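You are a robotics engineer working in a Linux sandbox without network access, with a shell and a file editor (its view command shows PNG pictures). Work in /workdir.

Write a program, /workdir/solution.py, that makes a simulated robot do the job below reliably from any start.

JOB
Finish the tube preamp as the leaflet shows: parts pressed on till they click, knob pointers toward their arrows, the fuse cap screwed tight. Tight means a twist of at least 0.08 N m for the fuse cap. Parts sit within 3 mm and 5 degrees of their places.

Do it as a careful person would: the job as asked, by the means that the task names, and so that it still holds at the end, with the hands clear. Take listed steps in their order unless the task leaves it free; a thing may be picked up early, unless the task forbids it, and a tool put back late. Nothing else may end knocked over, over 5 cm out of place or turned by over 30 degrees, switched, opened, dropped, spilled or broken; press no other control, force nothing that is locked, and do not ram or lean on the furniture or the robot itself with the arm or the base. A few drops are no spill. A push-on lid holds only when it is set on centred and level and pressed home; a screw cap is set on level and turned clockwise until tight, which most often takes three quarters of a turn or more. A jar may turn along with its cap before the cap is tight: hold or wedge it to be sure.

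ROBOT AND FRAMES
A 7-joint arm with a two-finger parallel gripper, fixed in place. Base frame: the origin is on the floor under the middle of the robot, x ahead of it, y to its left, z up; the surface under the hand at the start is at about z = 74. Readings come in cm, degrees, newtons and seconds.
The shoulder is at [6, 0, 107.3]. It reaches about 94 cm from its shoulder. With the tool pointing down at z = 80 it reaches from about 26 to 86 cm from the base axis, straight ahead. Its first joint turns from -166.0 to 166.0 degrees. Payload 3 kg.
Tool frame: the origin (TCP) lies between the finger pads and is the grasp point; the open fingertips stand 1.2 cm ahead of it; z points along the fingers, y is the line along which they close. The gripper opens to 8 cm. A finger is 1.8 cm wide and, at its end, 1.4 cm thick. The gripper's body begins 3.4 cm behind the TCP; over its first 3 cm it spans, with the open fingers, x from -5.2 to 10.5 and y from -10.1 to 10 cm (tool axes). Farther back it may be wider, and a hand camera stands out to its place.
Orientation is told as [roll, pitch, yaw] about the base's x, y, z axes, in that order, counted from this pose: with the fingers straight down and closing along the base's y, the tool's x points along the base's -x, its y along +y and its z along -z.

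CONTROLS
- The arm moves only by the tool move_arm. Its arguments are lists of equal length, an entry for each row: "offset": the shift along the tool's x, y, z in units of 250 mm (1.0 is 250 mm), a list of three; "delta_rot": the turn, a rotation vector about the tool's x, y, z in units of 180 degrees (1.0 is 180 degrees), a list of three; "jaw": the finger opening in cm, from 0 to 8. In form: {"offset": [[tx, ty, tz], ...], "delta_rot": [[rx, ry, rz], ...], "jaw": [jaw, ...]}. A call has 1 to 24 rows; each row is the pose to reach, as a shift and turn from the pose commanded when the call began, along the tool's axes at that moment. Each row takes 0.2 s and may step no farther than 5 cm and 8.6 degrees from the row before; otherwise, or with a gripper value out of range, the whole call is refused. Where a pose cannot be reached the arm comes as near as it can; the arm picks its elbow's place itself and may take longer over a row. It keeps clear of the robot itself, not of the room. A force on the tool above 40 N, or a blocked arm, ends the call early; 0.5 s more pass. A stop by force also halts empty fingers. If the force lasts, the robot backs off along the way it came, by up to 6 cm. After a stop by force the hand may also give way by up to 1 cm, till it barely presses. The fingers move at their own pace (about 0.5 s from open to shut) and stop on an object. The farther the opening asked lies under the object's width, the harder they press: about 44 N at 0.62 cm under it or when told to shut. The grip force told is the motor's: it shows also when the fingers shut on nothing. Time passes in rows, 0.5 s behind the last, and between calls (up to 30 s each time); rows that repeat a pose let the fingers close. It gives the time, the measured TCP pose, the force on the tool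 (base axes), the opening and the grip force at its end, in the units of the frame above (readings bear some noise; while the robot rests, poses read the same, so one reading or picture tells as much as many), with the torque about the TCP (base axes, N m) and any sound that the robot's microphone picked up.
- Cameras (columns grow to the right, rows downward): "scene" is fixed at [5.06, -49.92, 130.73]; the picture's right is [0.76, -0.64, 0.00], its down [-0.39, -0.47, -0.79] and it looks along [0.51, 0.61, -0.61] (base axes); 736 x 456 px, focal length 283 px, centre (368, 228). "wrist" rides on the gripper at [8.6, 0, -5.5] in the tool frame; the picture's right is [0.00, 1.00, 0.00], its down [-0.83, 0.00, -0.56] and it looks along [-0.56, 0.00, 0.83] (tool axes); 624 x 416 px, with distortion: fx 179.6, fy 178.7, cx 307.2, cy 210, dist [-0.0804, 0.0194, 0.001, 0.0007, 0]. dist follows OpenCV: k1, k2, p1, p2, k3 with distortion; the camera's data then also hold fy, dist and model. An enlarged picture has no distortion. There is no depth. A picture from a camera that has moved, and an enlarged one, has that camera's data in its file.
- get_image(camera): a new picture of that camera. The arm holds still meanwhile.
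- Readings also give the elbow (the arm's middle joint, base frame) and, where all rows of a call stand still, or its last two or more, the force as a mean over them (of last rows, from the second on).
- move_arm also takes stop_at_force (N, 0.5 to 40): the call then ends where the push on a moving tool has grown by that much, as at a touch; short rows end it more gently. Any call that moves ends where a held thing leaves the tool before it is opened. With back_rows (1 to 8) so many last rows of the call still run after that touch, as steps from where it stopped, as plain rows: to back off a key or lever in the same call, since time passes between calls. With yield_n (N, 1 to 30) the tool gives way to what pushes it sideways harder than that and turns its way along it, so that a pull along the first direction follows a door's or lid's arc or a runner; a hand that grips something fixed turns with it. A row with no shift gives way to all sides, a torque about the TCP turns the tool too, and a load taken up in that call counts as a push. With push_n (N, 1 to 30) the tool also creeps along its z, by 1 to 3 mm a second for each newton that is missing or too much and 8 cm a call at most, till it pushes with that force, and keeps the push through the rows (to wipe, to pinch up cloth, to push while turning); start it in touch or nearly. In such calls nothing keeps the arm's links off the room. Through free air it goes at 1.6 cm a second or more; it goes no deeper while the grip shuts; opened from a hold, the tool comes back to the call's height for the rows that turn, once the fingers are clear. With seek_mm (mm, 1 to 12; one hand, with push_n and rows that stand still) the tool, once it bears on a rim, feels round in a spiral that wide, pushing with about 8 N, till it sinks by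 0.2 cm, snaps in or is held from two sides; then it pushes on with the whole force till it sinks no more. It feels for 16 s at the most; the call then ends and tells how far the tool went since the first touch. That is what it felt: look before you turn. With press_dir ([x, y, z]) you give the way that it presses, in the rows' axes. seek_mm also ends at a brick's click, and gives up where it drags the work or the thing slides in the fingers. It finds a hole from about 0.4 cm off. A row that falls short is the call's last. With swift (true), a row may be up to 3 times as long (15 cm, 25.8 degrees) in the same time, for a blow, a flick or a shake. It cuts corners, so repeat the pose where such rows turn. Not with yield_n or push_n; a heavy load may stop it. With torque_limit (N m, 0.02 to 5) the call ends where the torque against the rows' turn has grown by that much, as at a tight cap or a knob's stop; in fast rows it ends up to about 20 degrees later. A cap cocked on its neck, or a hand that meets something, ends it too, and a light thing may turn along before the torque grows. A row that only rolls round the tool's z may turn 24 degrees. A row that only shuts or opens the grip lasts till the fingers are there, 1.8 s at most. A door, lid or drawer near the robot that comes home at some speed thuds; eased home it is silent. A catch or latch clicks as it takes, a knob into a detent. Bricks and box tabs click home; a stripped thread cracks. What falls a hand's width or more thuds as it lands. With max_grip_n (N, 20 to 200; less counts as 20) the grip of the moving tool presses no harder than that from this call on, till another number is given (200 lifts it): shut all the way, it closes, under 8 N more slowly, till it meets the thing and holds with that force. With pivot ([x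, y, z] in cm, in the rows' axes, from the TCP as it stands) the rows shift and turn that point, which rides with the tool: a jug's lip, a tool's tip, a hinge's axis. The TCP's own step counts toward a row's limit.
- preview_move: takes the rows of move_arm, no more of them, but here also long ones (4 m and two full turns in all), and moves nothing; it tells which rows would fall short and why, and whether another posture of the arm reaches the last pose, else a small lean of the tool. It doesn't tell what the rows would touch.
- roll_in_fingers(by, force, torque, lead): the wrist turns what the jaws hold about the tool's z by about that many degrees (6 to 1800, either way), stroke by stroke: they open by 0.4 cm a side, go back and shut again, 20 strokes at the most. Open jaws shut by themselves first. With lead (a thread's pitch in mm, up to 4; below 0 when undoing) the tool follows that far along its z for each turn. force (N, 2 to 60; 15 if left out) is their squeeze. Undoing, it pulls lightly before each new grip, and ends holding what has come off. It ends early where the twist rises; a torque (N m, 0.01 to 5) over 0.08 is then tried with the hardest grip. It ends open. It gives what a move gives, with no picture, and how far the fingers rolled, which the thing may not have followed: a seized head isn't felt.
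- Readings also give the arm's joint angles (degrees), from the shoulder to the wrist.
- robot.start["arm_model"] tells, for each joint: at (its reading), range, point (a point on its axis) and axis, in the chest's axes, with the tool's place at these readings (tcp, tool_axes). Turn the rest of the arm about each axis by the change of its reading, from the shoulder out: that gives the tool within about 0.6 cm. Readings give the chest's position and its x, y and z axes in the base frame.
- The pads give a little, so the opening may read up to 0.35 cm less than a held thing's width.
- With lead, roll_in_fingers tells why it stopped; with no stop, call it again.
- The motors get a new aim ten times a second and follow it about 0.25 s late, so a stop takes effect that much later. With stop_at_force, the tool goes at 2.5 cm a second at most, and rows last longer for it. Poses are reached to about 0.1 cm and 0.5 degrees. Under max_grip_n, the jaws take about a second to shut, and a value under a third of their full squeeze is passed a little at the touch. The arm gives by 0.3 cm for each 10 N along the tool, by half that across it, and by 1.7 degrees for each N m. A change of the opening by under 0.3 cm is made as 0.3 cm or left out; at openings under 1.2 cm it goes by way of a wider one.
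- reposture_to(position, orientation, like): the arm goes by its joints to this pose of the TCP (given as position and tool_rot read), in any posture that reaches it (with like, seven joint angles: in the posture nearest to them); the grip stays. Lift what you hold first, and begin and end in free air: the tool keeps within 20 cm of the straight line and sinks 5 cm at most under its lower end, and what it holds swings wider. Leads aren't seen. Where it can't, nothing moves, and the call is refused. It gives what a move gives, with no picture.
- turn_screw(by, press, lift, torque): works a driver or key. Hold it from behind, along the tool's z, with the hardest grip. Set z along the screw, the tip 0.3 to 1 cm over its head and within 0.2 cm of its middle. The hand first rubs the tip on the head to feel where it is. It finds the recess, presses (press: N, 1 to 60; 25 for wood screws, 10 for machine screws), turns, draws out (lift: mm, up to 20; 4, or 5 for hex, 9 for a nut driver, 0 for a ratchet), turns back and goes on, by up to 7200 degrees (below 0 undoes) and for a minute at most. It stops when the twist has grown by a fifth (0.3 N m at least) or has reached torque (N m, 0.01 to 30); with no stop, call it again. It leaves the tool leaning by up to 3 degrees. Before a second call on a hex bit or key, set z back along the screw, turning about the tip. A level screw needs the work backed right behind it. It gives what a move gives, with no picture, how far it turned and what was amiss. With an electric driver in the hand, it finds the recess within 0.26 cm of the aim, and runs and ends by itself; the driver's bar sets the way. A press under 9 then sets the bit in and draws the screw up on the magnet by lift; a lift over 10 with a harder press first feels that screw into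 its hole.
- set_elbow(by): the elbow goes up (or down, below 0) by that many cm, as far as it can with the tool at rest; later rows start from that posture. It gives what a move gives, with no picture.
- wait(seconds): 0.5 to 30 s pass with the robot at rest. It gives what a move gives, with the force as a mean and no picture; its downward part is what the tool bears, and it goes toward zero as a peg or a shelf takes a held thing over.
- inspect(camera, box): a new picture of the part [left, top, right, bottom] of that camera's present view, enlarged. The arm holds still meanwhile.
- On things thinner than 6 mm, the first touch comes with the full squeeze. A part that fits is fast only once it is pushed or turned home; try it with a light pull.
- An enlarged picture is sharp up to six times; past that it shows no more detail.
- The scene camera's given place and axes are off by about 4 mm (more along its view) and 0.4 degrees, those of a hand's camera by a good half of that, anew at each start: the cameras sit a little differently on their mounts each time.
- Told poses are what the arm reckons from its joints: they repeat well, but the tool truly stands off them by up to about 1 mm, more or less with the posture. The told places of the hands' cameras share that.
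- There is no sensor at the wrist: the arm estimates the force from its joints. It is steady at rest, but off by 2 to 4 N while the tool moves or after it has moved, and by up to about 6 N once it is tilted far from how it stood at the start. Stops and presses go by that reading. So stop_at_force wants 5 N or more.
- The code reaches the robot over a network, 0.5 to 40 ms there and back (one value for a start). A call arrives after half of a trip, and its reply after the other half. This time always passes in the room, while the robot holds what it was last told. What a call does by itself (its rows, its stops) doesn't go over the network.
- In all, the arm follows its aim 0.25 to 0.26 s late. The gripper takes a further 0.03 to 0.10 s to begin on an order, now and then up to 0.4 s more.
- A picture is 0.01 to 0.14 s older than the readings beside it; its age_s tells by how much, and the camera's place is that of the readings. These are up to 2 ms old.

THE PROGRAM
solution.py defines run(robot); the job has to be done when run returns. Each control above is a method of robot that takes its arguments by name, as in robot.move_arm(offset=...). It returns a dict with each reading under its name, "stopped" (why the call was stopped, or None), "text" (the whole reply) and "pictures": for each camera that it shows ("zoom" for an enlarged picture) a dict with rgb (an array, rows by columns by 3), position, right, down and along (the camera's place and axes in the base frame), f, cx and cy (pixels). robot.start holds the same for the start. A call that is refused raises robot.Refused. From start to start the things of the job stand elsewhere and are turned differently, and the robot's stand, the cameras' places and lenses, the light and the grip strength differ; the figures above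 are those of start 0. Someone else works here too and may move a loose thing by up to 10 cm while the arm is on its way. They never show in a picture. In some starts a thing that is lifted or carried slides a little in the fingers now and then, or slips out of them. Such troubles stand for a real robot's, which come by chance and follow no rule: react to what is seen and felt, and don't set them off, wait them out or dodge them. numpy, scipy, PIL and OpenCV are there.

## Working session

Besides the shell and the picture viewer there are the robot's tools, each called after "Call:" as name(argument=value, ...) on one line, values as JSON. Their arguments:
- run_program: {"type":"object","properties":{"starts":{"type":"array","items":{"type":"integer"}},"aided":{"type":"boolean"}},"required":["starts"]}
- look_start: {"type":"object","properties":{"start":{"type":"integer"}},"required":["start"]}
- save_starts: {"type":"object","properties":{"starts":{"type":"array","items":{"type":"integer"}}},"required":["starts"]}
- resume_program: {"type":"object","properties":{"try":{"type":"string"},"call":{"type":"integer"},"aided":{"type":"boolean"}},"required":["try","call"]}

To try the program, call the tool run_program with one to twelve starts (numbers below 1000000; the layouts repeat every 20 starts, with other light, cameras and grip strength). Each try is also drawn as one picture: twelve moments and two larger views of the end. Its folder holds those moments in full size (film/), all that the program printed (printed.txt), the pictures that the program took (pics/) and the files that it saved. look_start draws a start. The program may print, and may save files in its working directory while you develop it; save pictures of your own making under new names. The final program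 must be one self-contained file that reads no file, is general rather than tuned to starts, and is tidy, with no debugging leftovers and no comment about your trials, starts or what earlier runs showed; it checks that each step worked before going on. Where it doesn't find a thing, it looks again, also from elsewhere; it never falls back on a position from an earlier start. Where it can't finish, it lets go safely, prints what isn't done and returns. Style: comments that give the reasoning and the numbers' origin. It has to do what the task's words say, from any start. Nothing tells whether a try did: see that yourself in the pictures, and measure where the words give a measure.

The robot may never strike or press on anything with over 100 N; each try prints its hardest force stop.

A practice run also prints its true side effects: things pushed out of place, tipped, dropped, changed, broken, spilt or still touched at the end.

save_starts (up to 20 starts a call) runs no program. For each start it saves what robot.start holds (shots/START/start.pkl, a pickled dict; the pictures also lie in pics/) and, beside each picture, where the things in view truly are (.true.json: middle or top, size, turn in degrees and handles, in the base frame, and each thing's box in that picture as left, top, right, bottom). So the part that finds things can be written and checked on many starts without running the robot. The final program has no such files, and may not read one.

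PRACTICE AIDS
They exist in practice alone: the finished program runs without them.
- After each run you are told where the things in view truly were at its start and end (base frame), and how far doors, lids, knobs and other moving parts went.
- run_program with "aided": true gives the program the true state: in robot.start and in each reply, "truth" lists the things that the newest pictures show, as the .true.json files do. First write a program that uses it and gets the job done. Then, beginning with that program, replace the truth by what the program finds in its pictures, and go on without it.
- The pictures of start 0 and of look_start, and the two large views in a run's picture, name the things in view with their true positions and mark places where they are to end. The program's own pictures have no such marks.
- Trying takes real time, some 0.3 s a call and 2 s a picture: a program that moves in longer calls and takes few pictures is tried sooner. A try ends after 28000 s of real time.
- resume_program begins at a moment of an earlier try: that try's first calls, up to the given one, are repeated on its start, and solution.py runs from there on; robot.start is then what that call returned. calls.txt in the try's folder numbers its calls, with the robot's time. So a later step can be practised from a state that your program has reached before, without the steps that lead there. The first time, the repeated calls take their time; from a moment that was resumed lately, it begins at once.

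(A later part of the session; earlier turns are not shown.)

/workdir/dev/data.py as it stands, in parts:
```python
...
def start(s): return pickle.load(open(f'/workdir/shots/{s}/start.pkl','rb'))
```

```bash
cd /workdir; for s in 50 53; do echo == $s; cat runs/036_start$s/trace.txt | grep -v "push_n\|in hand: width [0-9.]*  true\|stock lost" | cut -c1-200 | head -120; done
```

```text
== 50
[c29 p8 t32]   scan [69.16 -6.8  74.  ] 14
[c39 p10 t44]   scan [69.19 42.95 74.  ] 25
    identify 0.76 2 [79.56 47.18 75.5 ] true-est [-0.06 -0.08  0.  ] tilt 90/89
[c80 p24 t97]   examine small tube [79.56 47.15 75.49] True true-est [-0.06 -0.08  0.  ] tilt 90/89
    identify 0.64 2 [57.54 48.99 76.04] true-est [-0.04  0.01  0.06] tilt 93/95
[c89 p26 t105]   examine small tube [57.51 48.96 76.03] True true-est [-0.04  0.01  0.06] tilt 93/95
    identify 0.22 2 [78.68 46.74 77.55] true-est [ 0.82  0.36 -2.05] tilt 90/68
[c98 p28 t116]   examine small tube [78.26 47.06 77.67] False 
    identify 0.68 2 [50.74 42.19 75.05] true-est [-0.04 -0.09  0.05] tilt 90/90
[c107 p30 t129]   examine small tube [50.63 41.88 75.5 ] True true-est [-0.04 -0.09  0.05] tilt 90/90
[c107 p30 t129] TAKE fuse [ 60.56 -10.38  76.1 ] lean 10 tilt 10 short 0.00 open 3.00 room 0.35
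    refit fuse True shift [-0.05  0.   -0.  ] turn 0.0 true-est [-0.02 -0.03  0.  ] tilt 0/0
   DROP fuse [40.1  27.95 74.  ]
    identify 0.70 2 [39.57 26.71 74.21] true-est [-0.07 -0.01  0.09] tilt 90/91
[c135 p33 t180]   examine fuse [40.52 28.73 76.4 ] True true-est [-0.07 -0.01 -0.  ] tilt 90/90
[c135 p33 t180] TAKE fuse [39.57 26.71 74.3 ] lean 90 tilt 0 short 1.00 open 2.27 room -0.01
    refit fuse True shift [ 0.02  0.07 -0.19] turn 2.1 true-est [-0.09 -0.08  0.19] tilt 90/92
     . 142  {'stop_at_force': 7} [38.85, 25.34, 75.27] foot 0.00 F [-1.0, -0.4, -0.8] w 2.26 stopped in row 3: the force on the tool changed by as much as was asked; the commanded pos  
[c145 p34 t198]  SET DOWN upright [53.36 25.58 83.8 ]
     . 151  {'stop_at_force': 7} [53.4, 26.5, 86.99] foot 83.84 F [1.9, -3.1, -3.5] w 0.48 stopped in row 8: the force on the tool changed by as much as was asked; the commanded pos  
    identify 0.82 2 [53.38 25.64 85.31] true-est [ 0.02 -0.04  0.09] tilt 0/179
[c164 p36 t228]   examine fuse [53.39 25.54 85.4 ] True true-est [ 0.02 -0.04  0.  ] tilt 0/180
[c164 p36 t228] TROUBLE no grip can be had on the fuse
    identify 0.82 2 [53.45 25.67 85.27] true-est [-0.05 -0.07  0.13] tilt 0/2
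[c173 p38 t255]   examine fuse [53.38 25.64 85.4 ] True true-est [-0.05 -0.07  0.  ] tilt 0/0
[c173 p38 t255] TAKE fuse [53.45 25.67 85.4 ] lean 0 tilt 0 short 0.00 open 3.00 room 0.35
    refit fuse True shift [-0.07  0.01 -0.  ] turn 0.0 true-est [ 0.02 -0.07  0.  ] tilt 0/0
[c182 p39 t272]  INSTALL (9.5, -4)
    refit fuse True shift [ 0.05 -0.01 -0.  ] turn 0.0 true-est [-0.07 -0.04  0.  ] tilt 0/0
RESULT fuse DONE True False true-est [-0.02 -0.04  0.  ] tilt 0/0
[c203 p42 t299] TAKE fuse cap [ 68.05 -10.39  76.07] lean 10 tilt 10 short 0.00 open 4.62 room 0.35
    refit fuse cap True shift [-0.03 -0.06 -0.  ] turn 0.0 true-est [-0.02  0.05  0.03] tilt 0/0
   DROP fuse cap [40.11 19.95 74.  ]
    identify 0.30 2 [43.42 21.24 75.14] true-est [0.88 0.36 0.06] tilt 90/70
    identify 0.39 3 [44.27 21.62 75.12] true-est [ 0.03 -0.02  0.08] tilt 90/90
[c237 p46 t359]   examine fuse cap [40.59 20.09 76.38] False 
[c237 p46 t359]   scan [40.59 20.09 76.38] 14
    identify 0.34 2 [53.15 23.6  84.8 ] true-est [-8.85 -2.   -9.6 ] tilt 90/89
    identify 0.20 3 [52.56 23.91 85.4 ] true-est [ -8.26  -2.31 -10.2 ] tilt 90/81
[c265 p52 t410]   examine fuse cap [53.12 22.81 85.03] False 
    identify 0.22 2 [52.99 25.26 84.36] true-est [-8.69 -3.66 -9.16] tilt 90/88
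[c275 p54 t422]   examine fuse cap [51.2  26.46 85.32] False 
    identify 0.36 2 [27.28 16.34 74.39] true-est [17.02  5.26  0.81] tilt 90/88
    identify 0.40 3 [27.27 14.48 74.26] true-est [17.03  7.12  0.94] tilt 90/90
[c288 p57 t440]   examine fuse cap [27.26 19.16 75.2 ] True true-est [17.03  7.12  0.94] tilt 90/90
[c288 p57 t440] TAKE fuse cap [27.27 14.48 74.26] lean 88 tilt 36 short 0.59 open 4.18 room 0.31
     ! follow short None [-10.3 -25.6  88.7 173.7  65.5  87.8  35.7] miss [30.23  4.43 -0.03] [-99.06 -35.79  46.99]
     ! follow short None [-10.3 -25.6  88.7 173.7  65.5  87.8  35.7] miss [ 0.    0.   19.11] [0. 0. 0.]
     . 292 reposture_to {} [29.39, 19.58, 103.94] foot 0.00 F [-2.2, 0.5, 0.2] w 4.12   
     ! follow short None [  9.4 -25.9  79.  170.5 131.3 -16.1  44.4] miss [ -3.2   -2.03 -11.55] [ 1.24 -4.27 -0.05]
[c293 p57 t454] TROUBLE the hand did not get where it was sent
[c293 p57 t454] TAKE fuse cap [27.27 14.48 74.26] lean 85 tilt 35 short 0.72 open 3.87 room 0.33
     ! follow short None [  9.4 -25.8  78.9 170.4 131.3 -16.2  44.3] miss [ 4.94  3.03 -4.65] [-2.49  6.1  -0.01]
     ! follow short None [  9.4 -25.8  78.9 170.4 131.3 -16.2  44.3] miss [ 3.66  1.96 -7.29] [ 0.1   2.44 -0.04]
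     ! follow short None [ 25.7 -38.   38.5 158.5 163.6 -32.8 -16.6] miss [-0.05  0.03  1.28] [0.1  0.02 0.14]
     . 297 reposture_to {} [29.6, 19.49, 104.04] foot 0.00 F [-1.0, 0.2, -0.7] w 3.83   
     ! follow short None [ -1.1 -26.2  85.4 166.7 141.4 -15.9  31.7] miss [ -3.02  -1.72 -10.21] [ 1.53 -3.97  0.06]
[c298 p57 t462] TROUBLE the hand did not get where it was sent
[c298 p57 t462] TAKE fuse cap [27.27 14.48 74.26] lean 88 tilt 37 short 0.61 open 3.81 room 0.32
     ! follow short None [ -1.9 -26.3  85.9 166.6 141.2 -15.6  31.7] miss [ 4.6   2.75 -4.58] [-2.42  6.22  0.07]
     ! follow short None [ -1.8 -26.3  85.9 166.6 141.2 -15.6  31.7] miss [ 2.79  2.06 -6.66] [-2.69  6.52  0.15]
     ! follow short None [ 22.3 -35.2  42.1 158.3 163.4 -32.7 -15.2] miss [-0.07  0.03  2.68] [ 0.1  -0.36 -0.01]
     . 302 reposture_to {} [28.81, 19.32, 103.95] foot 0.00 F [-0.1, 1.1, -0.9] w 3.83   
     ! follow short None [  9.  -27.6  77.2 169.  138.6 -16.1  35.2] miss [ -3.11  -1.91 -11.87] [ 1.12 -4.16 -0.29]
[c303 p57 t470] TROUBLE the hand did not get where it was sent
[c303 p57 t470] TAKE fuse cap [27.27 14.48 74.26] lean 86 tilt 36 short 0.66 open 3.98 room 0.33
     ! follow short None [  9.  -27.5  77.1 169.  138.6 -16.1  35.1] miss [ 5.15  3.18 -4.8 ] [-2.49  6.29  0.08]
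     ! follow short None [  9.  -27.5  77.1 169.  138.6 -16.1  35.1] miss [ 3.78  2.36 -7.28] [-0.97  3.18 -0.25]
     ! follow short None [ 25.5 -38.1  39.2 158.7 163.5 -32.8 -15.9] miss [-0.07 -0.04  1.43] [0.1 0.1 0.2]
     . 307 reposture_to {} [29.7, 19.79, 104.07] foot 0.00 F [-0.6, 1.5, -0.1] w 3.83   
     ! follow short None [  2.7 -25.   84.8 168.7 133.1 -17.   42.8] miss [ -3.17  -1.98 -10.84] [ 1.46 -4.28 -0.15]
[c308 p57 t478] TROUBLE the hand did not get where it was sent
[c308 p57 t478] TAKE fuse cap [27.27 14.48 74.26] lean 86 tilt 35 short 0.70 open 4.22 room 0.33
     ! follow short None [  0.9 -25.4  86.4 168.5 132.8 -16.1  43.1] miss [ 4.6   2.79 -4.39] [-2.26  6.31  0.14]
     ! follow short None [  0.9 -25.4  86.4 168.5 132.8 -16.1  43.1] miss [ 3.14  1.68 -6.87] [-0.09  4.41  0.04]
     ! follow short None [ 22.6 -36.5  41.8 157.9 163.5 -32.8 -15.3] miss [-0.06  0.05  1.89] [ 0.1  -0.38 -0.16]
     . 312 reposture_to {} [29.31, 19.28, 104.0] foot 0.00 F [-1.1, 1.3, 0.5] w 4.23   
     ! follow short None [  0.2 -27.1  82.5 166.2 145.4 -15.8  25.9] miss [ -2.96  -1.7  -10.5 ] [ 1.17 -4.09  0.15]
[c313 p57 t486] TROUBLE the hand did not get where it was sent
[c313 p57 t486] TAKE fuse cap [27.27 14.48 74.26] lean 86 tilt 35 short 0.67 open 3.54 room 0.33
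     ! follow short None [  0.2 -27.1  82.5 166.1 145.4 -15.8  25.8] miss [ 4.81  2.86 -4.8 ] [-2.42  6.35 -0.  ]
     ! follow short None [  0.2 -27.1  82.5 166.1 145.4 -15.8  25.8] miss [ 3.33  1.96 -7.03] [-1.49  4.82  0.15]
     ! follow short None [ 22.7 -35.6  42.1 158.5 163.7 -32.9 -15.3] miss [-0.06  0.04  2.65] [0.1  0.02 0.14]
     . 317 reposture_to {} [29.14, 19.27, 104.01] foot 0.00 F [-1.0, -0.6, 0.5] w 3.52   
     ! follow short None [  1.7 -27.6  81.3 166.5 145.8 -15.9  25.6] miss [ -2.94  -1.63 -10.79] [ 1.16 -4.12 -0.02]
[c318 p57 t494] TROUBLE the hand did not get where it was sent
[c318 p57 t494] TAKE fuse cap [27.27 14.48 74.26] lean 89 tilt 36 short 0.57 open 3.82 room 0.30
     ! follow short None [  1.2 -27.6  81.4 166.3 145.6 -15.7  25.6] miss [ 4.85  2.88 -4.83] [-2.44  6.45  0.14]
     ! follow short None [  1.2 -27.6  81.5 166.3 145.6 -15.7  25.6] miss [ 3.11  2.33 -6.77] [-2.31  7.1   0.15]
     ! follow short None [ 23.1 -35.9  41.8 158.5 163.5 -33.  -15.2] miss [-0.03  0.    2.44] [0.1  0.02 0.14]
     . 322 reposture_to {} [28.97, 19.52, 103.96] foot 0.00 F [-0.7, -0.8, -0.1] w 3.83   
     ! follow short None [ 12.4 -26.2  76.3 171.3 130.4 -15.8  45.2] miss [ -3.12  -2.06 -11.83] [ 1.42 -4.05 -0.03]
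[c323 p57 t502] TROUBLE the hand did not get where it was sent
RESULT fuse cap None False False true-est [17.03  7.12  0.94] tilt 90/90
[c323 p57 t502] TAKE gain knob [69.03 -3.8  75.49] lean 10 tilt 10 short 0.00 open 4.30 room 0.35
     ! follow short None [ 11.5 -26.4  77.1 171.3 130.2 -15.3  45.4] miss [ 4.9   3.13 -4.55] [-2.48  6.04  0.14]
     ! follow short None [ 11.  -26.4  77.5 171.1 129.9 -15.2  45.5] miss [ 42.92 -21.47   0.12] [ 40.52  23.46 -46.38]
     . 327 reposture_to {} [69.01, -3.81, 103.94] foot 0.00 F [1.0, -0.5, -1.5] w 4.33   
    refit gain knob True shift [-0.01 -0.01 -0.  ] turn 0.1 true-est [-0.02  0.    0.01] tilt 0/0 yaw -90.0/-89.9
[c336 p58 t525] TROUBLE the fingers did not get hold of the gain knob
RESULT gain knob gave up the fingers did not get hold of the gain knob
[c336 p58 t525] TAKE level knob [62.04 -3.81 75.49] lean 20 tilt 20 short 0.00 open 4.30 room 0.35
    refit level knob True shift [ 0.05 -0.04 -0.01] turn 0.1 true-est [-0.09  0.05  0.01] tilt 0/0 yaw -90.0/-90.1
   DROP level knob [40.14  7.95 74.  ]
    identify 0.00 2  
[c365 p61 t569]   examine gain knob [69.02 -3.8  75.49] False 
[c365 p61 t569]   scan [69.02 -3.8  75.49] 14
    identify 0.76 2 [ 66.08 -11.48  75.4 ] true-est [-0.08 -0.02  0.1 ] tilt 0/1 yaw -84.0/-0.0
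[c388 p66 t596]   examine gain knob [ 66.08 -11.49  75.43] True true-est [-0.07 -0.01  0.02] tilt 0/0 yaw -84.0/-83.7
    identify 0.00 2  
[c397 p68 t605]   examine level knob [40.73  7.37 75.8 ] False 
[c397 p68 t605]   scan [40.73  7.37 75.8 ] 14
    identify 0.77 2 [38.05 11.38 75.07] true-est [-0.05  0.02 -0.07] tilt 180/174 yaw -147.0/-179.8
[c421 p73 t642]   examine level knob [37.99 11.37 75.13] True true-est [-0.05  0.02 -0.  ] tilt 180/180 yaw -147.0/-180.0
[c421 p73 t642] TAKE level knob [38.05 11.38 75.  ] lean 150 tilt 30 short 0.28 open 4.34 room 0.35
    refit level knob True shift [-0.05  0.08  0.03] turn 6.6 true-est [ 0.01 -0.06 -0.03] tilt 180/173 yaw -147.0/179.9
[c430 p74 t662]  SET DOWN lying [39.14 45.61 75.49]
     . 436  {'stop_at_force': 7} [39.12, 45.64, 75.81] foot 75.52 F [-0.9, 1.0, 0.3] w 2.76 stopped in row 6: the force on the tool changed by as much as was asked; the commanded pos  
    identify 0.69 2 [39.82 46.21 75.16] true-est [-0.02 -0.01  0.04] tilt 101/102 yaw -100.0/-102.8
[c450 p76 t691]   examine level knob [40.01 45.97 75.28] True true-est [-0.02 -0.01 -0.08] tilt 101/102 yaw -100.0/-164.3
== 53
[c31 p8 t39]   scan [ 68.81 -21.9   74.  ] 14
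[c41 p10 t51]   scan [68.78 27.94 74.  ] 25
    identify 0.66 2 [64.05 19.65 75.8 ] true-est [-0.05  0.05 -0.  ] tilt 117/116
[c82 p24 t109]   examine small tube [64.06 19.61 75.86] True true-est [-0.05  0.05 -0.13] tilt 117/116
    identify 0.57 2 [76.95 23.   75.53] true-est [-0.05 -0.   -0.03] tilt 90/90
[c92 p26 t122]   examine small tube [76.82 22.89 75.58] True true-est [-0.05 -0.   -0.05] tilt 90/90
    identify 0.53 2 [75.15 41.71 75.01] true-est [-0.05  0.09  0.09] tilt 90/91
[c103 p28 t137]   examine small tube [74.91 41.56 75.01] True true-est [-0.05  0.09  0.05] tilt 90/90
[c103 p28 t137] TAKE fuse [ 60.57 -25.44  76.1 ] lean 10 tilt 10 short 0.00 open 3.00 room 0.35
    refit fuse True shift [-0.06  0.02 -0.  ] turn 0.0 true-est [-0.    0.02  0.01] tilt 0/0
   DROP fuse [48.61  0.97 74.  ]
    identify 0.49 2 [48.52 -0.1  74.75] true-est [ 0.28 -0.1  -0.45] tilt 90/111
    identify 0.71 3 [48.89 -0.2  74.25] true-est [-0.09 -0.    0.05] tilt 90/91
[c133 p32 t186]   examine fuse [48.71  2.26 76.4 ] True true-est [-0.09 -0.   -0.  ] tilt 90/90
[c133 p32 t186] TAKE fuse [48.89 -0.2  74.3 ] lean 90 tilt 0 short 1.00 open 2.27 room -0.01
    refit fuse True shift [-0.01 -0.   -0.17] turn 1.4 true-est [-0.07 -0.    0.17] tilt 90/91
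     . 141  {'stop_at_force': 7} [48.35, -1.56, 75.45] foot 0.00 F [0.4, 2.8, 1.7] w 2.29 stopped in row 3: the force on the tool passed its limit at 40 N (the readings are from af  
     . 142  {'max_grip_n': 45} [48.39, -1.63, 75.34] foot 0.00 F [-9.56, 4.14, 23.23] w 1.63 stopped in row 1: the force on the tool passed its limit at 40 N (the readings are from af  
     . 143  {} [48.37, -1.59, 75.44] foot 0.00 F [-43.28, -9.08, 122.06] w 2.31 stopped in row 1: the force on the tool passed its limit at 40 N (the readings are from af  
     . 144  {} [48.4, -1.6, 75.31] foot 0.00 F [0.3, 2.2, 1.6] w 2.29 stopped in row 1: the force on the tool passed its limit at 40 N (the readings are from af  
     ! follow short stopped in row 1: the force on the tool passed its limit at 40 N (the readings are from after the stop); the commanded pose is now the measured one [-38.3  28.3  26.2 144.6 -51.2  
[c144 p33 t206] TROUBLE the fingers did not get hold of the fuse
    identify 0.49 2 [48.82 -0.27 74.2 ] true-est [-0.02  0.07  0.1 ] tilt 90/91
    identify 0.49 3 [48.84 -0.27 74.23] true-est [-0.04  0.07  0.07] tilt 90/91
[c157 p36 t221]   examine fuse [48.89 -0.2  74.3 ] True true-est [-0.04  0.07 -0.  ] tilt 90/90
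[c157 p36 t221] TAKE fuse [48.84 -0.27 74.3 ] lean 91 tilt 1 short 1.00 open 2.09 room -0.04
    refit fuse True shift [ 0.01 -0.   -0.16] turn 1.4 true-est [-0.06  0.07  0.16] tilt 90/89
     . 165  {'stop_at_force': 7} [49.26, 1.19, 75.34] foot 0.00 F [0.4, -0.4, 0.9] w 2.01 stopped in row 4: the force on the tool changed by as much as was asked; the commanded pos  
[c168 p37 t242]  INSTALL (9.5, -4)
    chassis NOT in place
    refit fuse True shift [ 0.07  0.09 -0.  ] turn 0.0 true-est [-0.16  0.03 -0.  ] tilt 180/0
RESULT fuse DONE True False true-est [-0.09  0.11 -0.  ] tilt 180/0
[c213 p44 t307] TAKE fuse cap [ 68.07 -25.44  76.07] lean 10 tilt 10 short 0.00 open 4.62 room 0.35
    refit fuse cap True shift [-0.11  0.01 -0.  ] turn 0.0 true-est [0.04 0.04 0.03] tilt 0/0
   DROP fuse cap [46.58 24.97 74.  ]
    identify 0.33 2 [46.6  25.1  75.06] true-est [0.   0.1  0.14] tilt 90/95
    identify 0.33 3 [46.59 25.1  75.05] true-est [0.01 0.1  0.15] tilt 90/89
[c244 p48 t357]   examine fuse cap [46.47 24.21 76.38] False 
[c244 p48 t357]   scan [46.47 24.21 76.38] 14
    identify 0.19 2 [57.99 22.25 75.28] true-est [-11.39   2.95  -0.08] tilt 90/84
[c265 p53 t393]   examine fuse cap [57.5  22.65 75.44] False 
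    identify 0.43 2 [46.62 25.08 75.04] true-est [-0.02  0.12  0.16] tilt 90/90
    identify 0.36 3 [46.63 25.09 75.06] true-est [-0.03  0.11  0.14] tilt 90/90
[c278 p56 t407]   examine fuse cap [46.42 25.12 75.34] False 
    identify 0.24 2 [58.47 23.7  76.34] true-est [-11.87   1.5   -1.14] tilt 90/91
[c287 p58 t417]   examine fuse cap [57.49 24.86 75.48] False 
    identify 0.00 2  
[c296 p60 t425]   examine fuse cap [36.01 32.3  74.94] False 
    identify 0.32 2 [57.9  32.14 75.74] true-est [-11.3   -6.94  -0.54] tilt 90/86
    identify 0.30 3 [57.96 30.84 75.5 ] true-est [-11.36  -5.64  -0.3 ] tilt 90/90
[c310 p63 t442]   examine fuse cap [57.15 33.21 76.08] False 
    identify 0.36 2 [57.95 30.98 75.48] true-est [-11.35  -5.78  -0.28] tilt 90/89
    identify 0.34 3 [57.95 30.96 75.49] true-est [-11.35  -5.76  -0.29] tilt 90/90
[c324 p66 t457]   examine fuse cap [57.49 31.16 75.99] False 
    identify 0.30 2 [58.01 29.45 75.6 ] true-est [-11.41  -4.25  -0.4 ] tilt 90/92
    identify 0.50 3 [57.64 31.47 76.  ] true-est [-11.04  -6.27  -0.8 ] tilt 90/89
[c338 p69 t473]   examine fuse cap [60.23 27.87 76.22] True true-est [-11.04  -6.27  -0.8 ] tilt 90/89
[c338 p69 t473] TAKE fuse cap [57.64 31.47 76.  ] lean 90 tilt 6 short 0.83 open 5.10 room 0.33
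    refit fuse cap False shift [-0.04 -0.    0.03] turn 0.8 true-est [-11.    -6.27  -0.83] tilt 90/90
    identify 0.40 2 [55.54 32.56 75.54] true-est [-8.94 -7.36 -0.34] tilt 90/172
    identify 0.27 3 [54.98 32.65 74.85] true-est [-8.38 -7.45  0.35] tilt 90/94
[c356 p73 t503]   examine fuse cap [57.64 31.47 76.  ] False 
[c356 p73 t503]   scan [57.64 31.47 76.  ] 14
    identify 0.42 2 [46.59 25.04 74.99] true-est [0.01 0.16 0.21] tilt 90/91
    identify 0.39 3 [46.61 25.04 75.04] true-est [-0.01  0.16  0.16] tilt 90/90
[c382 p79 t548]   examine fuse cap [47.12 25.01 75.61] False 
    identify 0.15 2 [58.26 21.79 75.3 ] true-est [-11.66   3.41  -0.1 ] tilt 90/96
[c391 p81 t558]   examine fuse cap [58.63 22.02 75.43] False 
    identify 0.12 2 [73.39 34.38 75.54] true-est [-26.79  -9.18  -0.34] tilt 90/88
[c401 p83 t569]   examine fuse cap [70.7  34.5  75.94] False 
    identify 0.17 2 [67.33 34.29 75.64] true-est [-20.73  -9.09  -0.44] tilt 90/92
[c409 p85 t578]   examine fuse cap [68.66 34.51 76.09] False 
    identify 0.36 2 [57.9  30.65 76.62] true-est [-11.3   -5.45  -1.42] tilt 90/81
    identify 0.31 3 [58.   30.97 75.46] true-est [-11.4   -5.77  -0.26] tilt 90/90
[c423 p88 t593]   examine fuse cap [58.   31.55 75.92] False 
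    identify 0.47 2 [67.72 34.32 74.82] true-est [-21.12  -9.12   0.38] tilt 90/95
    identify 0.58 3 [69.66 34.29 74.94] true-est [-23.06  -9.09   0.26] tilt 90/95
[c436 p91 t608]   examine fuse cap [64.61 34.52 75.94] True true-est [-23.06  -9.09   0.26] tilt 90/95
[c436 p91 t608] TROUBLE the fuse cap was not as it had been seen
[c436 p91 t608] TAKE fuse cap [69.66 34.29 74.94] lean 90 tilt 5 short 0.39 open 4.96 room -0.26
    refit fuse cap True shift [-0.07 -0.16 -0.08] turn 0.9 true-est [-23.    -8.93   0.35] tilt 90/94
     . 444  {'stop_at_force': 10} [69.65, 34.58, 76.59] foot 0.00 F [1.4, 0.7, 1.0] w 5.07 stopped in row 3: the force on the tool changed by as much as was asked; the commanded pos  
     . 445  {'stop_at_force': 10} [69.66, 34.58, 76.59] foot 0.00 F [0.7, 1.2, 0.6] w 5.08 stopped in row 3: the force on the tool changed by as much as was asked; the commanded pos  
[c448 p92 t636] TROUBLE the fingers did not get hold of the fuse cap
    identify 0.20 2 [68.93 34.64 76.48] true-est [-22.33  -9.44  -1.28] tilt 90/122
[c457 p94 t643]   examine fuse cap [69.66 34.29 74.94] False 
[c457 p94 t643]   scan [69.66 34.29 74.94] 14
    identify 0.21 2 [80.37 23.42 76.64] true-est [-33.77   1.78  -1.44] tilt 90/63
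[c481 p99 t681]   examine fuse cap [79.56 25.29 75.78] False 
    identify 0.26 2 [58.08 33.32 75.26] true-est [-11.48  -8.12  -0.06] tilt 90/57
[c490 p101 t693]   examine fuse cap [58.16 33.28 75.36] False 
    identify 0.23 2 [57.93 33.25 75.16] true-est [-11.33  -8.05   0.04] tilt 90/61
[c500 p103 t702]   examine fuse cap [58.15 31.42 75.99] False 
    identify 0.31 2 [66.73 28.22 76.28] true-est [-20.13  -3.02  -1.08] tilt 90/99
    identify 0.36 3 [64.6  28.3  75.76] true-est [-18.    -3.1   -0.56] tilt 90/90
[c514 p106 t720]   examine fuse cap [69.29 28.3  75.84] False 
    identify 0.19 2 [72.66 21.84 75.28] true-est [-26.06   3.36  -0.08] tilt 90/82
[c522 p108 t728]   examine fuse cap [69.9  22.16 75.4 ] False 
    identify 0.23 2 [72.35 28.29 76.2 ] true-est [-25.75  -3.09  -1.  ] tilt 90/125
[c531 p110 t741]   examine fuse cap [71.77 28.31 75.84] False 
    identify 0.26 2 [80.47 33.53 75.15] true-est [-33.87  -8.33   0.05] tilt 90/88
[c541 p112 t758]   examine fuse cap [80.06 33.38 75.22] False 
[c541 p112 t758]   scan [69.66 34.29 74.94] 25
    identify 0.29 2 [92.84 42.78 76.12] true-est [-46.24 -17.58  -0.92] tilt 90/101
    identify 0.00 3  
[c589 p127 t836]   examine fuse cap [90.47 43.37 75.28] False 
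    identify 0.29 2 [92.54 42.75 76.14] true-est [-45.94 -17.55  -0.94] tilt 90/81
    identify 0.23 3 [92.93 43.11 75.85] true-est [-46.33 -17.91  -0.65] tilt 90/91
[c602 p130 t853]   examine fuse cap [92.66 43.38 75.25] False 
    identify 0.36 2 [95.36 28.62 76.43] true-est [-48.76  -3.42  -1.23] tilt 90/87
    identify 0.36 3 [97.19 28.31 76.12] true-est [-50.59  -3.11  -0.92] tilt 90/92
[c618 p133 t882]   examine fuse cap [92.93 28.6  75.34] True true-est [-50.59  -3.11  -0.81] tilt 90/90
[c618 p133 t882] TROUBLE no grip can be had on the fuse cap
    identify 0.37 2 [99.8  28.48 76.03] true-est [-53.2   -3.28  -0.83] tilt 90/13
    identify 0.63 3 [101.85  28.41  76.13] true-est [-55.25  -3.21  -0.93] tilt 90/11
[c632 p136 t906]   examine fuse cap [97.19 28.31 76.01] True true-est [-55.25  -3.21  -0.93] tilt 90/0
[c632 p136 t906] TROUBLE no grip can be had on the fuse cap
    identify 0.33 2 [101.81  28.34  76.39] true-est [-55.21  -3.14  -1.19] tilt 90/6
    identify 0.31 3 [99.23 28.33 76.43] true-est [-52.63  -3.13  -1.23] tilt 90/83
[c646 p139 t922]   examine fuse cap [101.85  28.41  76.13] False 
```

```bash
cd /workdir; sed -n '136,146p' runs/036_start53/calls.txt | cut -c1-400; grep -n "follow short" runs/036_start53/trace.txt | head -2 | cut -c150-400; ls runs/036_start53/pics | sed -n '60,72p'; python3 - <<'E'
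import cv2,glob,numpy as np
fs=sorted(glob.glob('/workdir/runs/036_start53/pics/*.png'))
ims=[cv2.resize(cv2.imread(f),(552,368)) for f in fs[32:38]]
print(fs[32:38])
cv2.imwrite('/tmp/a.png',np.vstack([np.hstack(ims[:3]),np.hstack(ims[3:])]))
E
```

```text
136 198.2 s move_arm
137 198.9 s move_arm
138 198.9 s inspect
139 201.6 s move_arm
140 202.8 s move_arm
141 203.9 s move_arm
142 204.4 s move_arm
143 204.9 s move_arm
144 205.5 s move_arm
145 207.2 s move_arm
146 209.1 s move_arm
 now the measured one [-38.3  28.3  26.2 144.6 -51.2  15.1 -37.5] miss [-0.04  0.01  2.63] [0.2 0.1 0.1]
1014_zoom.png
1019_zoom.json
1019_zoom.png
1024_zoom.json
1024_zoom.png
1035_zoom.json
1035_zoom.png
1039_zoom.json
1039_zoom.png
103_zoom.json
103_zoom.png
1043_zoom.json
1043_zoom.png
['/workdir/runs/036_start53/pics/1035_zoom.png', '/workdir/runs/036_start53/pics/1039_zoom.png', '/workdir/runs/036_start53/pics/103_zoom.png', '/workdir/runs/036_start53/pics/1043_zoom.png', '/workdir/runs/036_start53/pics/1054_zoom.png', '/workdir/runs/036_start53/pics/1058_zoom.png']
```

View /tmp/a.png

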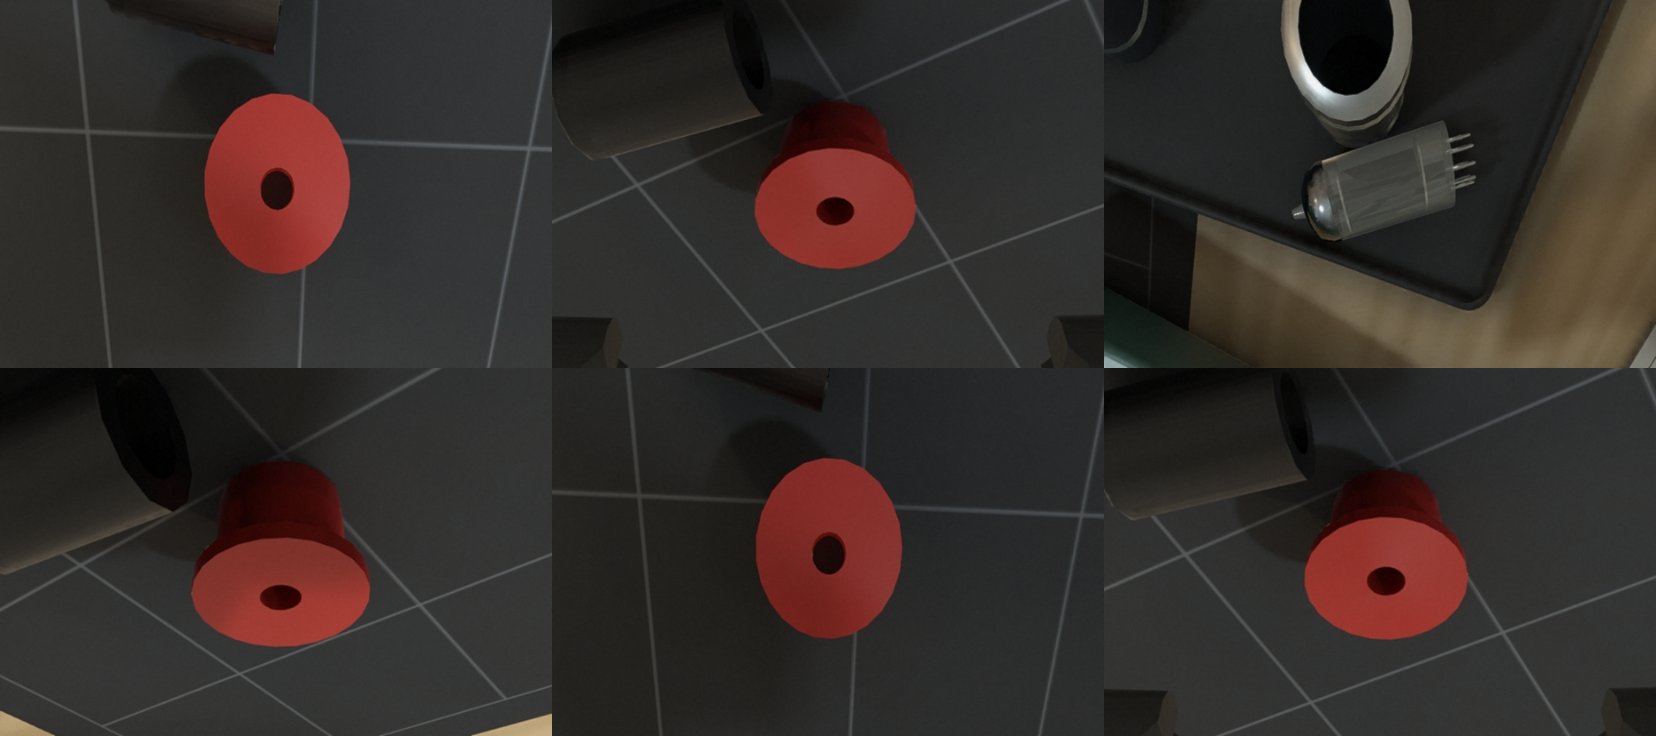

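```bash
cd /workdir; python3 - <<'E'
import cv2,glob,numpy as np
fs=sorted(glob.glob('/workdir/runs/036_start53/pics/*.png'),key=lambda f:int(f.split('/')[-1].split('_')[0]))
fs=[f for f in fs if 120<int(f.split('/')[-1].split('_')[0])<165]
print([f.split('/')[-1] for f in fs])
ims=[cv2.resize(cv2.imread(f),(414,276)) for f in fs[:8]]
cv2.imwrite('/tmp/a.png',np.vstack([np.hstack(ims[:4]),np.hstack(ims[4:8])]))
E
ls runs/036_start53 runs/036_start53/film; grep -h "stop_at_force': 7" runs/0[23]*/trace.txt | grep "foot 0.00" | cut -c1-150 | head -30; grep -l "passed its limit" runs/*/trace.txt
```

```text
['122_zoom.png', '130_zoom.png', '147_zoom.png', '153_zoom.png', '158_zoom.png', '164_zoom.png']
runs/036_start53:
calls.txt
film
film.png
log.pkl
pics
printed.txt
solution.py
trace.txt

runs/036_start53/film:
00_0s.png
01_46s.png
02_112s.png
03_158s.png
04_249s.png
05_410s.png
06_631s.png
07_827s.png
08_1019s.png
09_1192s.png
10_1482s.png
11_1785s.png
     . 164  {'stop_at_force': 7} [45.38, 34.86, 75.22] foot 0.00 F [0.6, -0.6, 0.7] w 2.15 stopped in row 4: the force on the tool changed by as much 
     . 138  {'stop_at_force': 7} [44.02, 22.39, 75.3] foot 0.00 F [-1.3, 2.3, -0.6] w 2.39 stopped in row 2: the force on the tool changed by as much 
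     . 133  {'stop_at_force': 7} [40.23, 5.54, 75.31] foot 0.00 F [-0.7, -0.7, 0.7] w 2.38 stopped in row 3: the force on the tool changed by as much 
     . 158  {'stop_at_force': 7} [2.66, 55.67, 75.22] foot 0.00 F [0.0, 0.1, 1.4] w 2.07 stopped in row 4: the force on the tool changed by as much as
     . 136  {'stop_at_force': 7} [19.74, 49.0, 75.19] foot 0.00 F [0.7, -1.7, 0.5] w 2.19 stopped in row 4: the force on the tool changed by as much a
     . 142  {'stop_at_force': 7} [38.85, 25.34, 75.27] foot 0.00 F [-1.0, -0.4, -0.8] w 2.26 stopped in row 3: the force on the tool changed by as muc
     . 141  {'stop_at_force': 7} [48.35, -1.56, 75.45] foot 0.00 F [0.4, 2.8, 1.7] w 2.29 stopped in row 3: the force on the tool passed its limit at 
     . 165  {'stop_at_force': 7} [49.26, 1.19, 75.34] foot 0.00 F [0.4, -0.4, 0.9] w 2.01 stopped in row 4: the force on the tool changed by as much a
runs/026_start21/trace.txt
runs/029_start24/trace.txt
runs/029_start27/trace.txt
runs/029_start30/trace.txt
runs/036_start53/trace.txtTraceback (most recent call last):
  File "<stdin>", line 6, in <module>
    return _nx.concatenate(arrs, 0, dtype=dtype, casting=casting)
           ~~~~~~~~~~~~~~~^^^^^^^^^^^^^^^^^^^^^^^^^^^^^^^^^^^^^^^
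ValueError: all the input array dimensions except for the concatenation axis must match exactly, but along dimension 1, the array at index 0 has size 1656 and the array at index 1 has size 828
```

View /tmp/a.png

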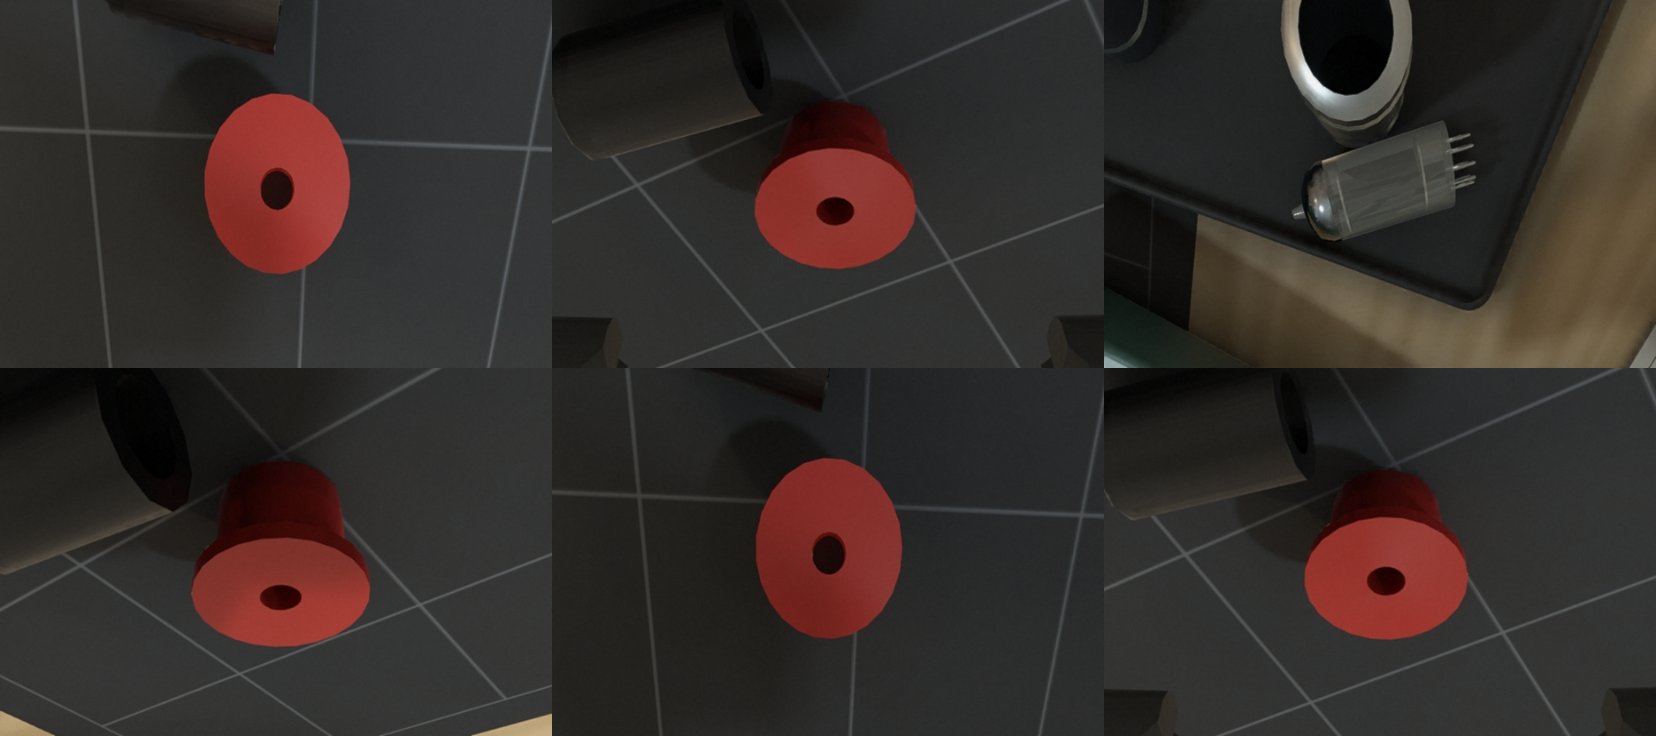

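```bash
cd /workdir; grep -H -B3 -A1 "passed its limit" runs/02[69]*/trace.txt | cut -c6-260 | sed 's/the force on the tool passed its limit at 40 N (the readings are from after the stop); the commanded pose is now the measured one/LIMIT/; s/trace.txt//' | cut -c1-220; cat runs/036_start53/printed.txt | tail -5; python3 - <<'E'
import pickle
s=pickle.load(open('/workdir/shots/0/start.pkl','rb')); print(s['arm_model'])
E
```

```text
026_start21/-[c1752 p381 t2312]   examine fuse cap [26.33 60.25 74.97] True true-est [ 14.96 -23.19   6.66] tilt 0/91
026_start21/-[c1752 p381 t2312] TAKE fuse cap [27.64 61.99 74.24] lean 90 tilt 1 short 0.90 open 4.96 room -0.18
026_start21/-    refit fuse cap True shift [-0.14  0.1  -0.09] turn 0.4 true-est [ 15.09 -23.29   6.75] tilt 0/91
026_start21/:     . 1759  {'max_grip_n': 45} [27.7, 62.0, 75.23] foot 0.00 F [-1.15, -2.27, 3.88] w 0.0 stopped in row 1: the force on the tool passed its limit at 40 N (the readings are from af  
026_start21/-[c1762 p382 t2335] TROUBLE the fingers did not get hold of the fuse cap

029_start24/-[c284 p54 t405] TROUBLE the fuse cap was not as it had been seen
029_start24/-[c284 p54 t405] TAKE fuse cap [57.03 29.61 74.41] lean 90 tilt 6 short 0.89 open 4.75 room -0.17
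029_start24/-    refit fuse cap False shift [0. 0. 0.] turn 0.0 true-est [-2.83  0.09  5.99] tilt 0/90
029_start24/:     . 295  {} [55.58, 27.09, 83.21] foot 0.00 F [-1.9, -0.6, 0.1] w 4.79 stopped in row 2: the force on the tool passed its limit at 40 N (the readings are from af  
029_start24/-    identify 0.51 2 [56.72 29.14 75.31] true-est [-2.52  0.56  5.09] tilt 0/7

029_start24/-[c306 p59 t440]   examine fuse cap [56.72 29.14 75.31] True true-est [-2.83  0.06  5.8 ] tilt 0/83
029_start24/-[c306 p59 t440] TAKE fuse cap [57.03 29.64 74.6 ] lean 90 tilt 8 short 1.02 open 4.48 room -0.06
029_start24/-    refit fuse cap False shift [ 0.13 -0.01 -0.09] turn 2.4 true-est [-2.96  0.07  5.89] tilt 0/85
029_start24/:     . 318  {} [55.57, 27.05, 83.23] foot 0.00 F [-1.0, 3.3, 2.4] w 4.48 stopped in row 2: the force on the tool passed its limit at 40 N (the readings are from af  
029_start24/-    identify 0.43 2 [57.06 29.68 74.6 ] true-est [-2.86  0.02  5.8 ] tilt 0/81

029_start27/-[c240 p50 t316]   examine fuse cap [42.78 10.47 74.33] True true-est [16.16  0.66  6.1 ] tilt 180/92
029_start27/-[c240 p50 t316] TAKE fuse cap [38.34 10.84 74.3 ] lean 93 tilt 1 short 0.90 open 3.94 room -0.16
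029_start27/-    refit fuse cap True shift [-0.    0.02  0.01] turn 1.7 true-est [16.17  0.64  6.09] tilt 180/92
029_start27/:     . 247  {'max_grip_n': 45} [38.18, 11.73, 75.38] foot 0.00 F [-4.73, -3.86, 13.4] w 0.36 stopped in row 1: the force on the tool passed its limit at 40 N (the readings are from af  
029_start27/-[c250 p51 t335] TROUBLE the fingers did not get hold of the fuse cap

029_start30/-[c724 p162 t966] TAKE fuse cap [56.23  5.43 74.43] lean 78 tilt 11 short 0.88 open 3.81 room -0.14
029_start30/-    refit fuse cap True shift [-0.03  0.    0.04] turn 0.3 true-est [-12.7   42.47   0.73] tilt 90/89
029_start30/-     . 730  {'stop_at_force': 10} [55.06, 5.4, 75.42] foot 0.00 F [1.2, -1.9, 0.3] w 3.72 stopped in row 4: the force on the tool changed by as much as was asked; the commanded pos  
029_start30/:     . 732  {'max_grip_n': 45} [55.1, 5.28, 75.38] foot 0.00 F [-1.26, -3.29, 5.92] w 1.88 stopped in row 1: the force on the tool passed its limit at 40 N (the readings are from af  
029_start30/-[c734 p163 t987] TROUBLE the fuse cap slipped out of the fingers
Trying again: no grip can be had on the fuse cap.
Trying again: no grip can be had on the fuse cap.
Trying again: the fingers did not get hold of the gain knob.
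Trying again: the fingers did not get hold of the gain knob.
Not installed: transformer, large tube, small tube, small tube, small tube, shield, shield, shield, fuse cap
{'at': [-5.74, -17.81, -3.6, 147.31, -1.23, 50.41, -8.06], 'range': [[-164.0, 164.0], [-99.0, 99.0], [-164.0, 164.0], [6.0, 174.0], [-164.0, 164.0], [-33.0, 179.0], [-209.0, 119.0]], 'point': [[6.0, 0.0, 0.0], [6.0, 0.0, 0.0], [-3.62, 0.97, 30.09], [4.13, -0.33, 32.6], [38.61, -5.55, 14.53], [38.61, -5.55, 14.53], [47.33, -6.8, 3.84]], 'axis': [[0.0, 0.0, 1.0], [0.1, 0.995, 0.0], [-0.3044, 0.0306, 0.9521], [0.1593, 0.987, 0.0192], [0.7634, -0.1108, -0.6364], [0.1459, 0.9893, 0.0027], [0.0015, 0.0025, -1.0]], 'slides': [False, False, False, False, False, False, False], 'tcp': [47.34, -6.78, -6.16], 'tool_axes': [[-1.0, 0.0058, -0.0015], [0.0058, 1.0, 0.0025], [0.0015, 0.0025, -1.0]]}
```

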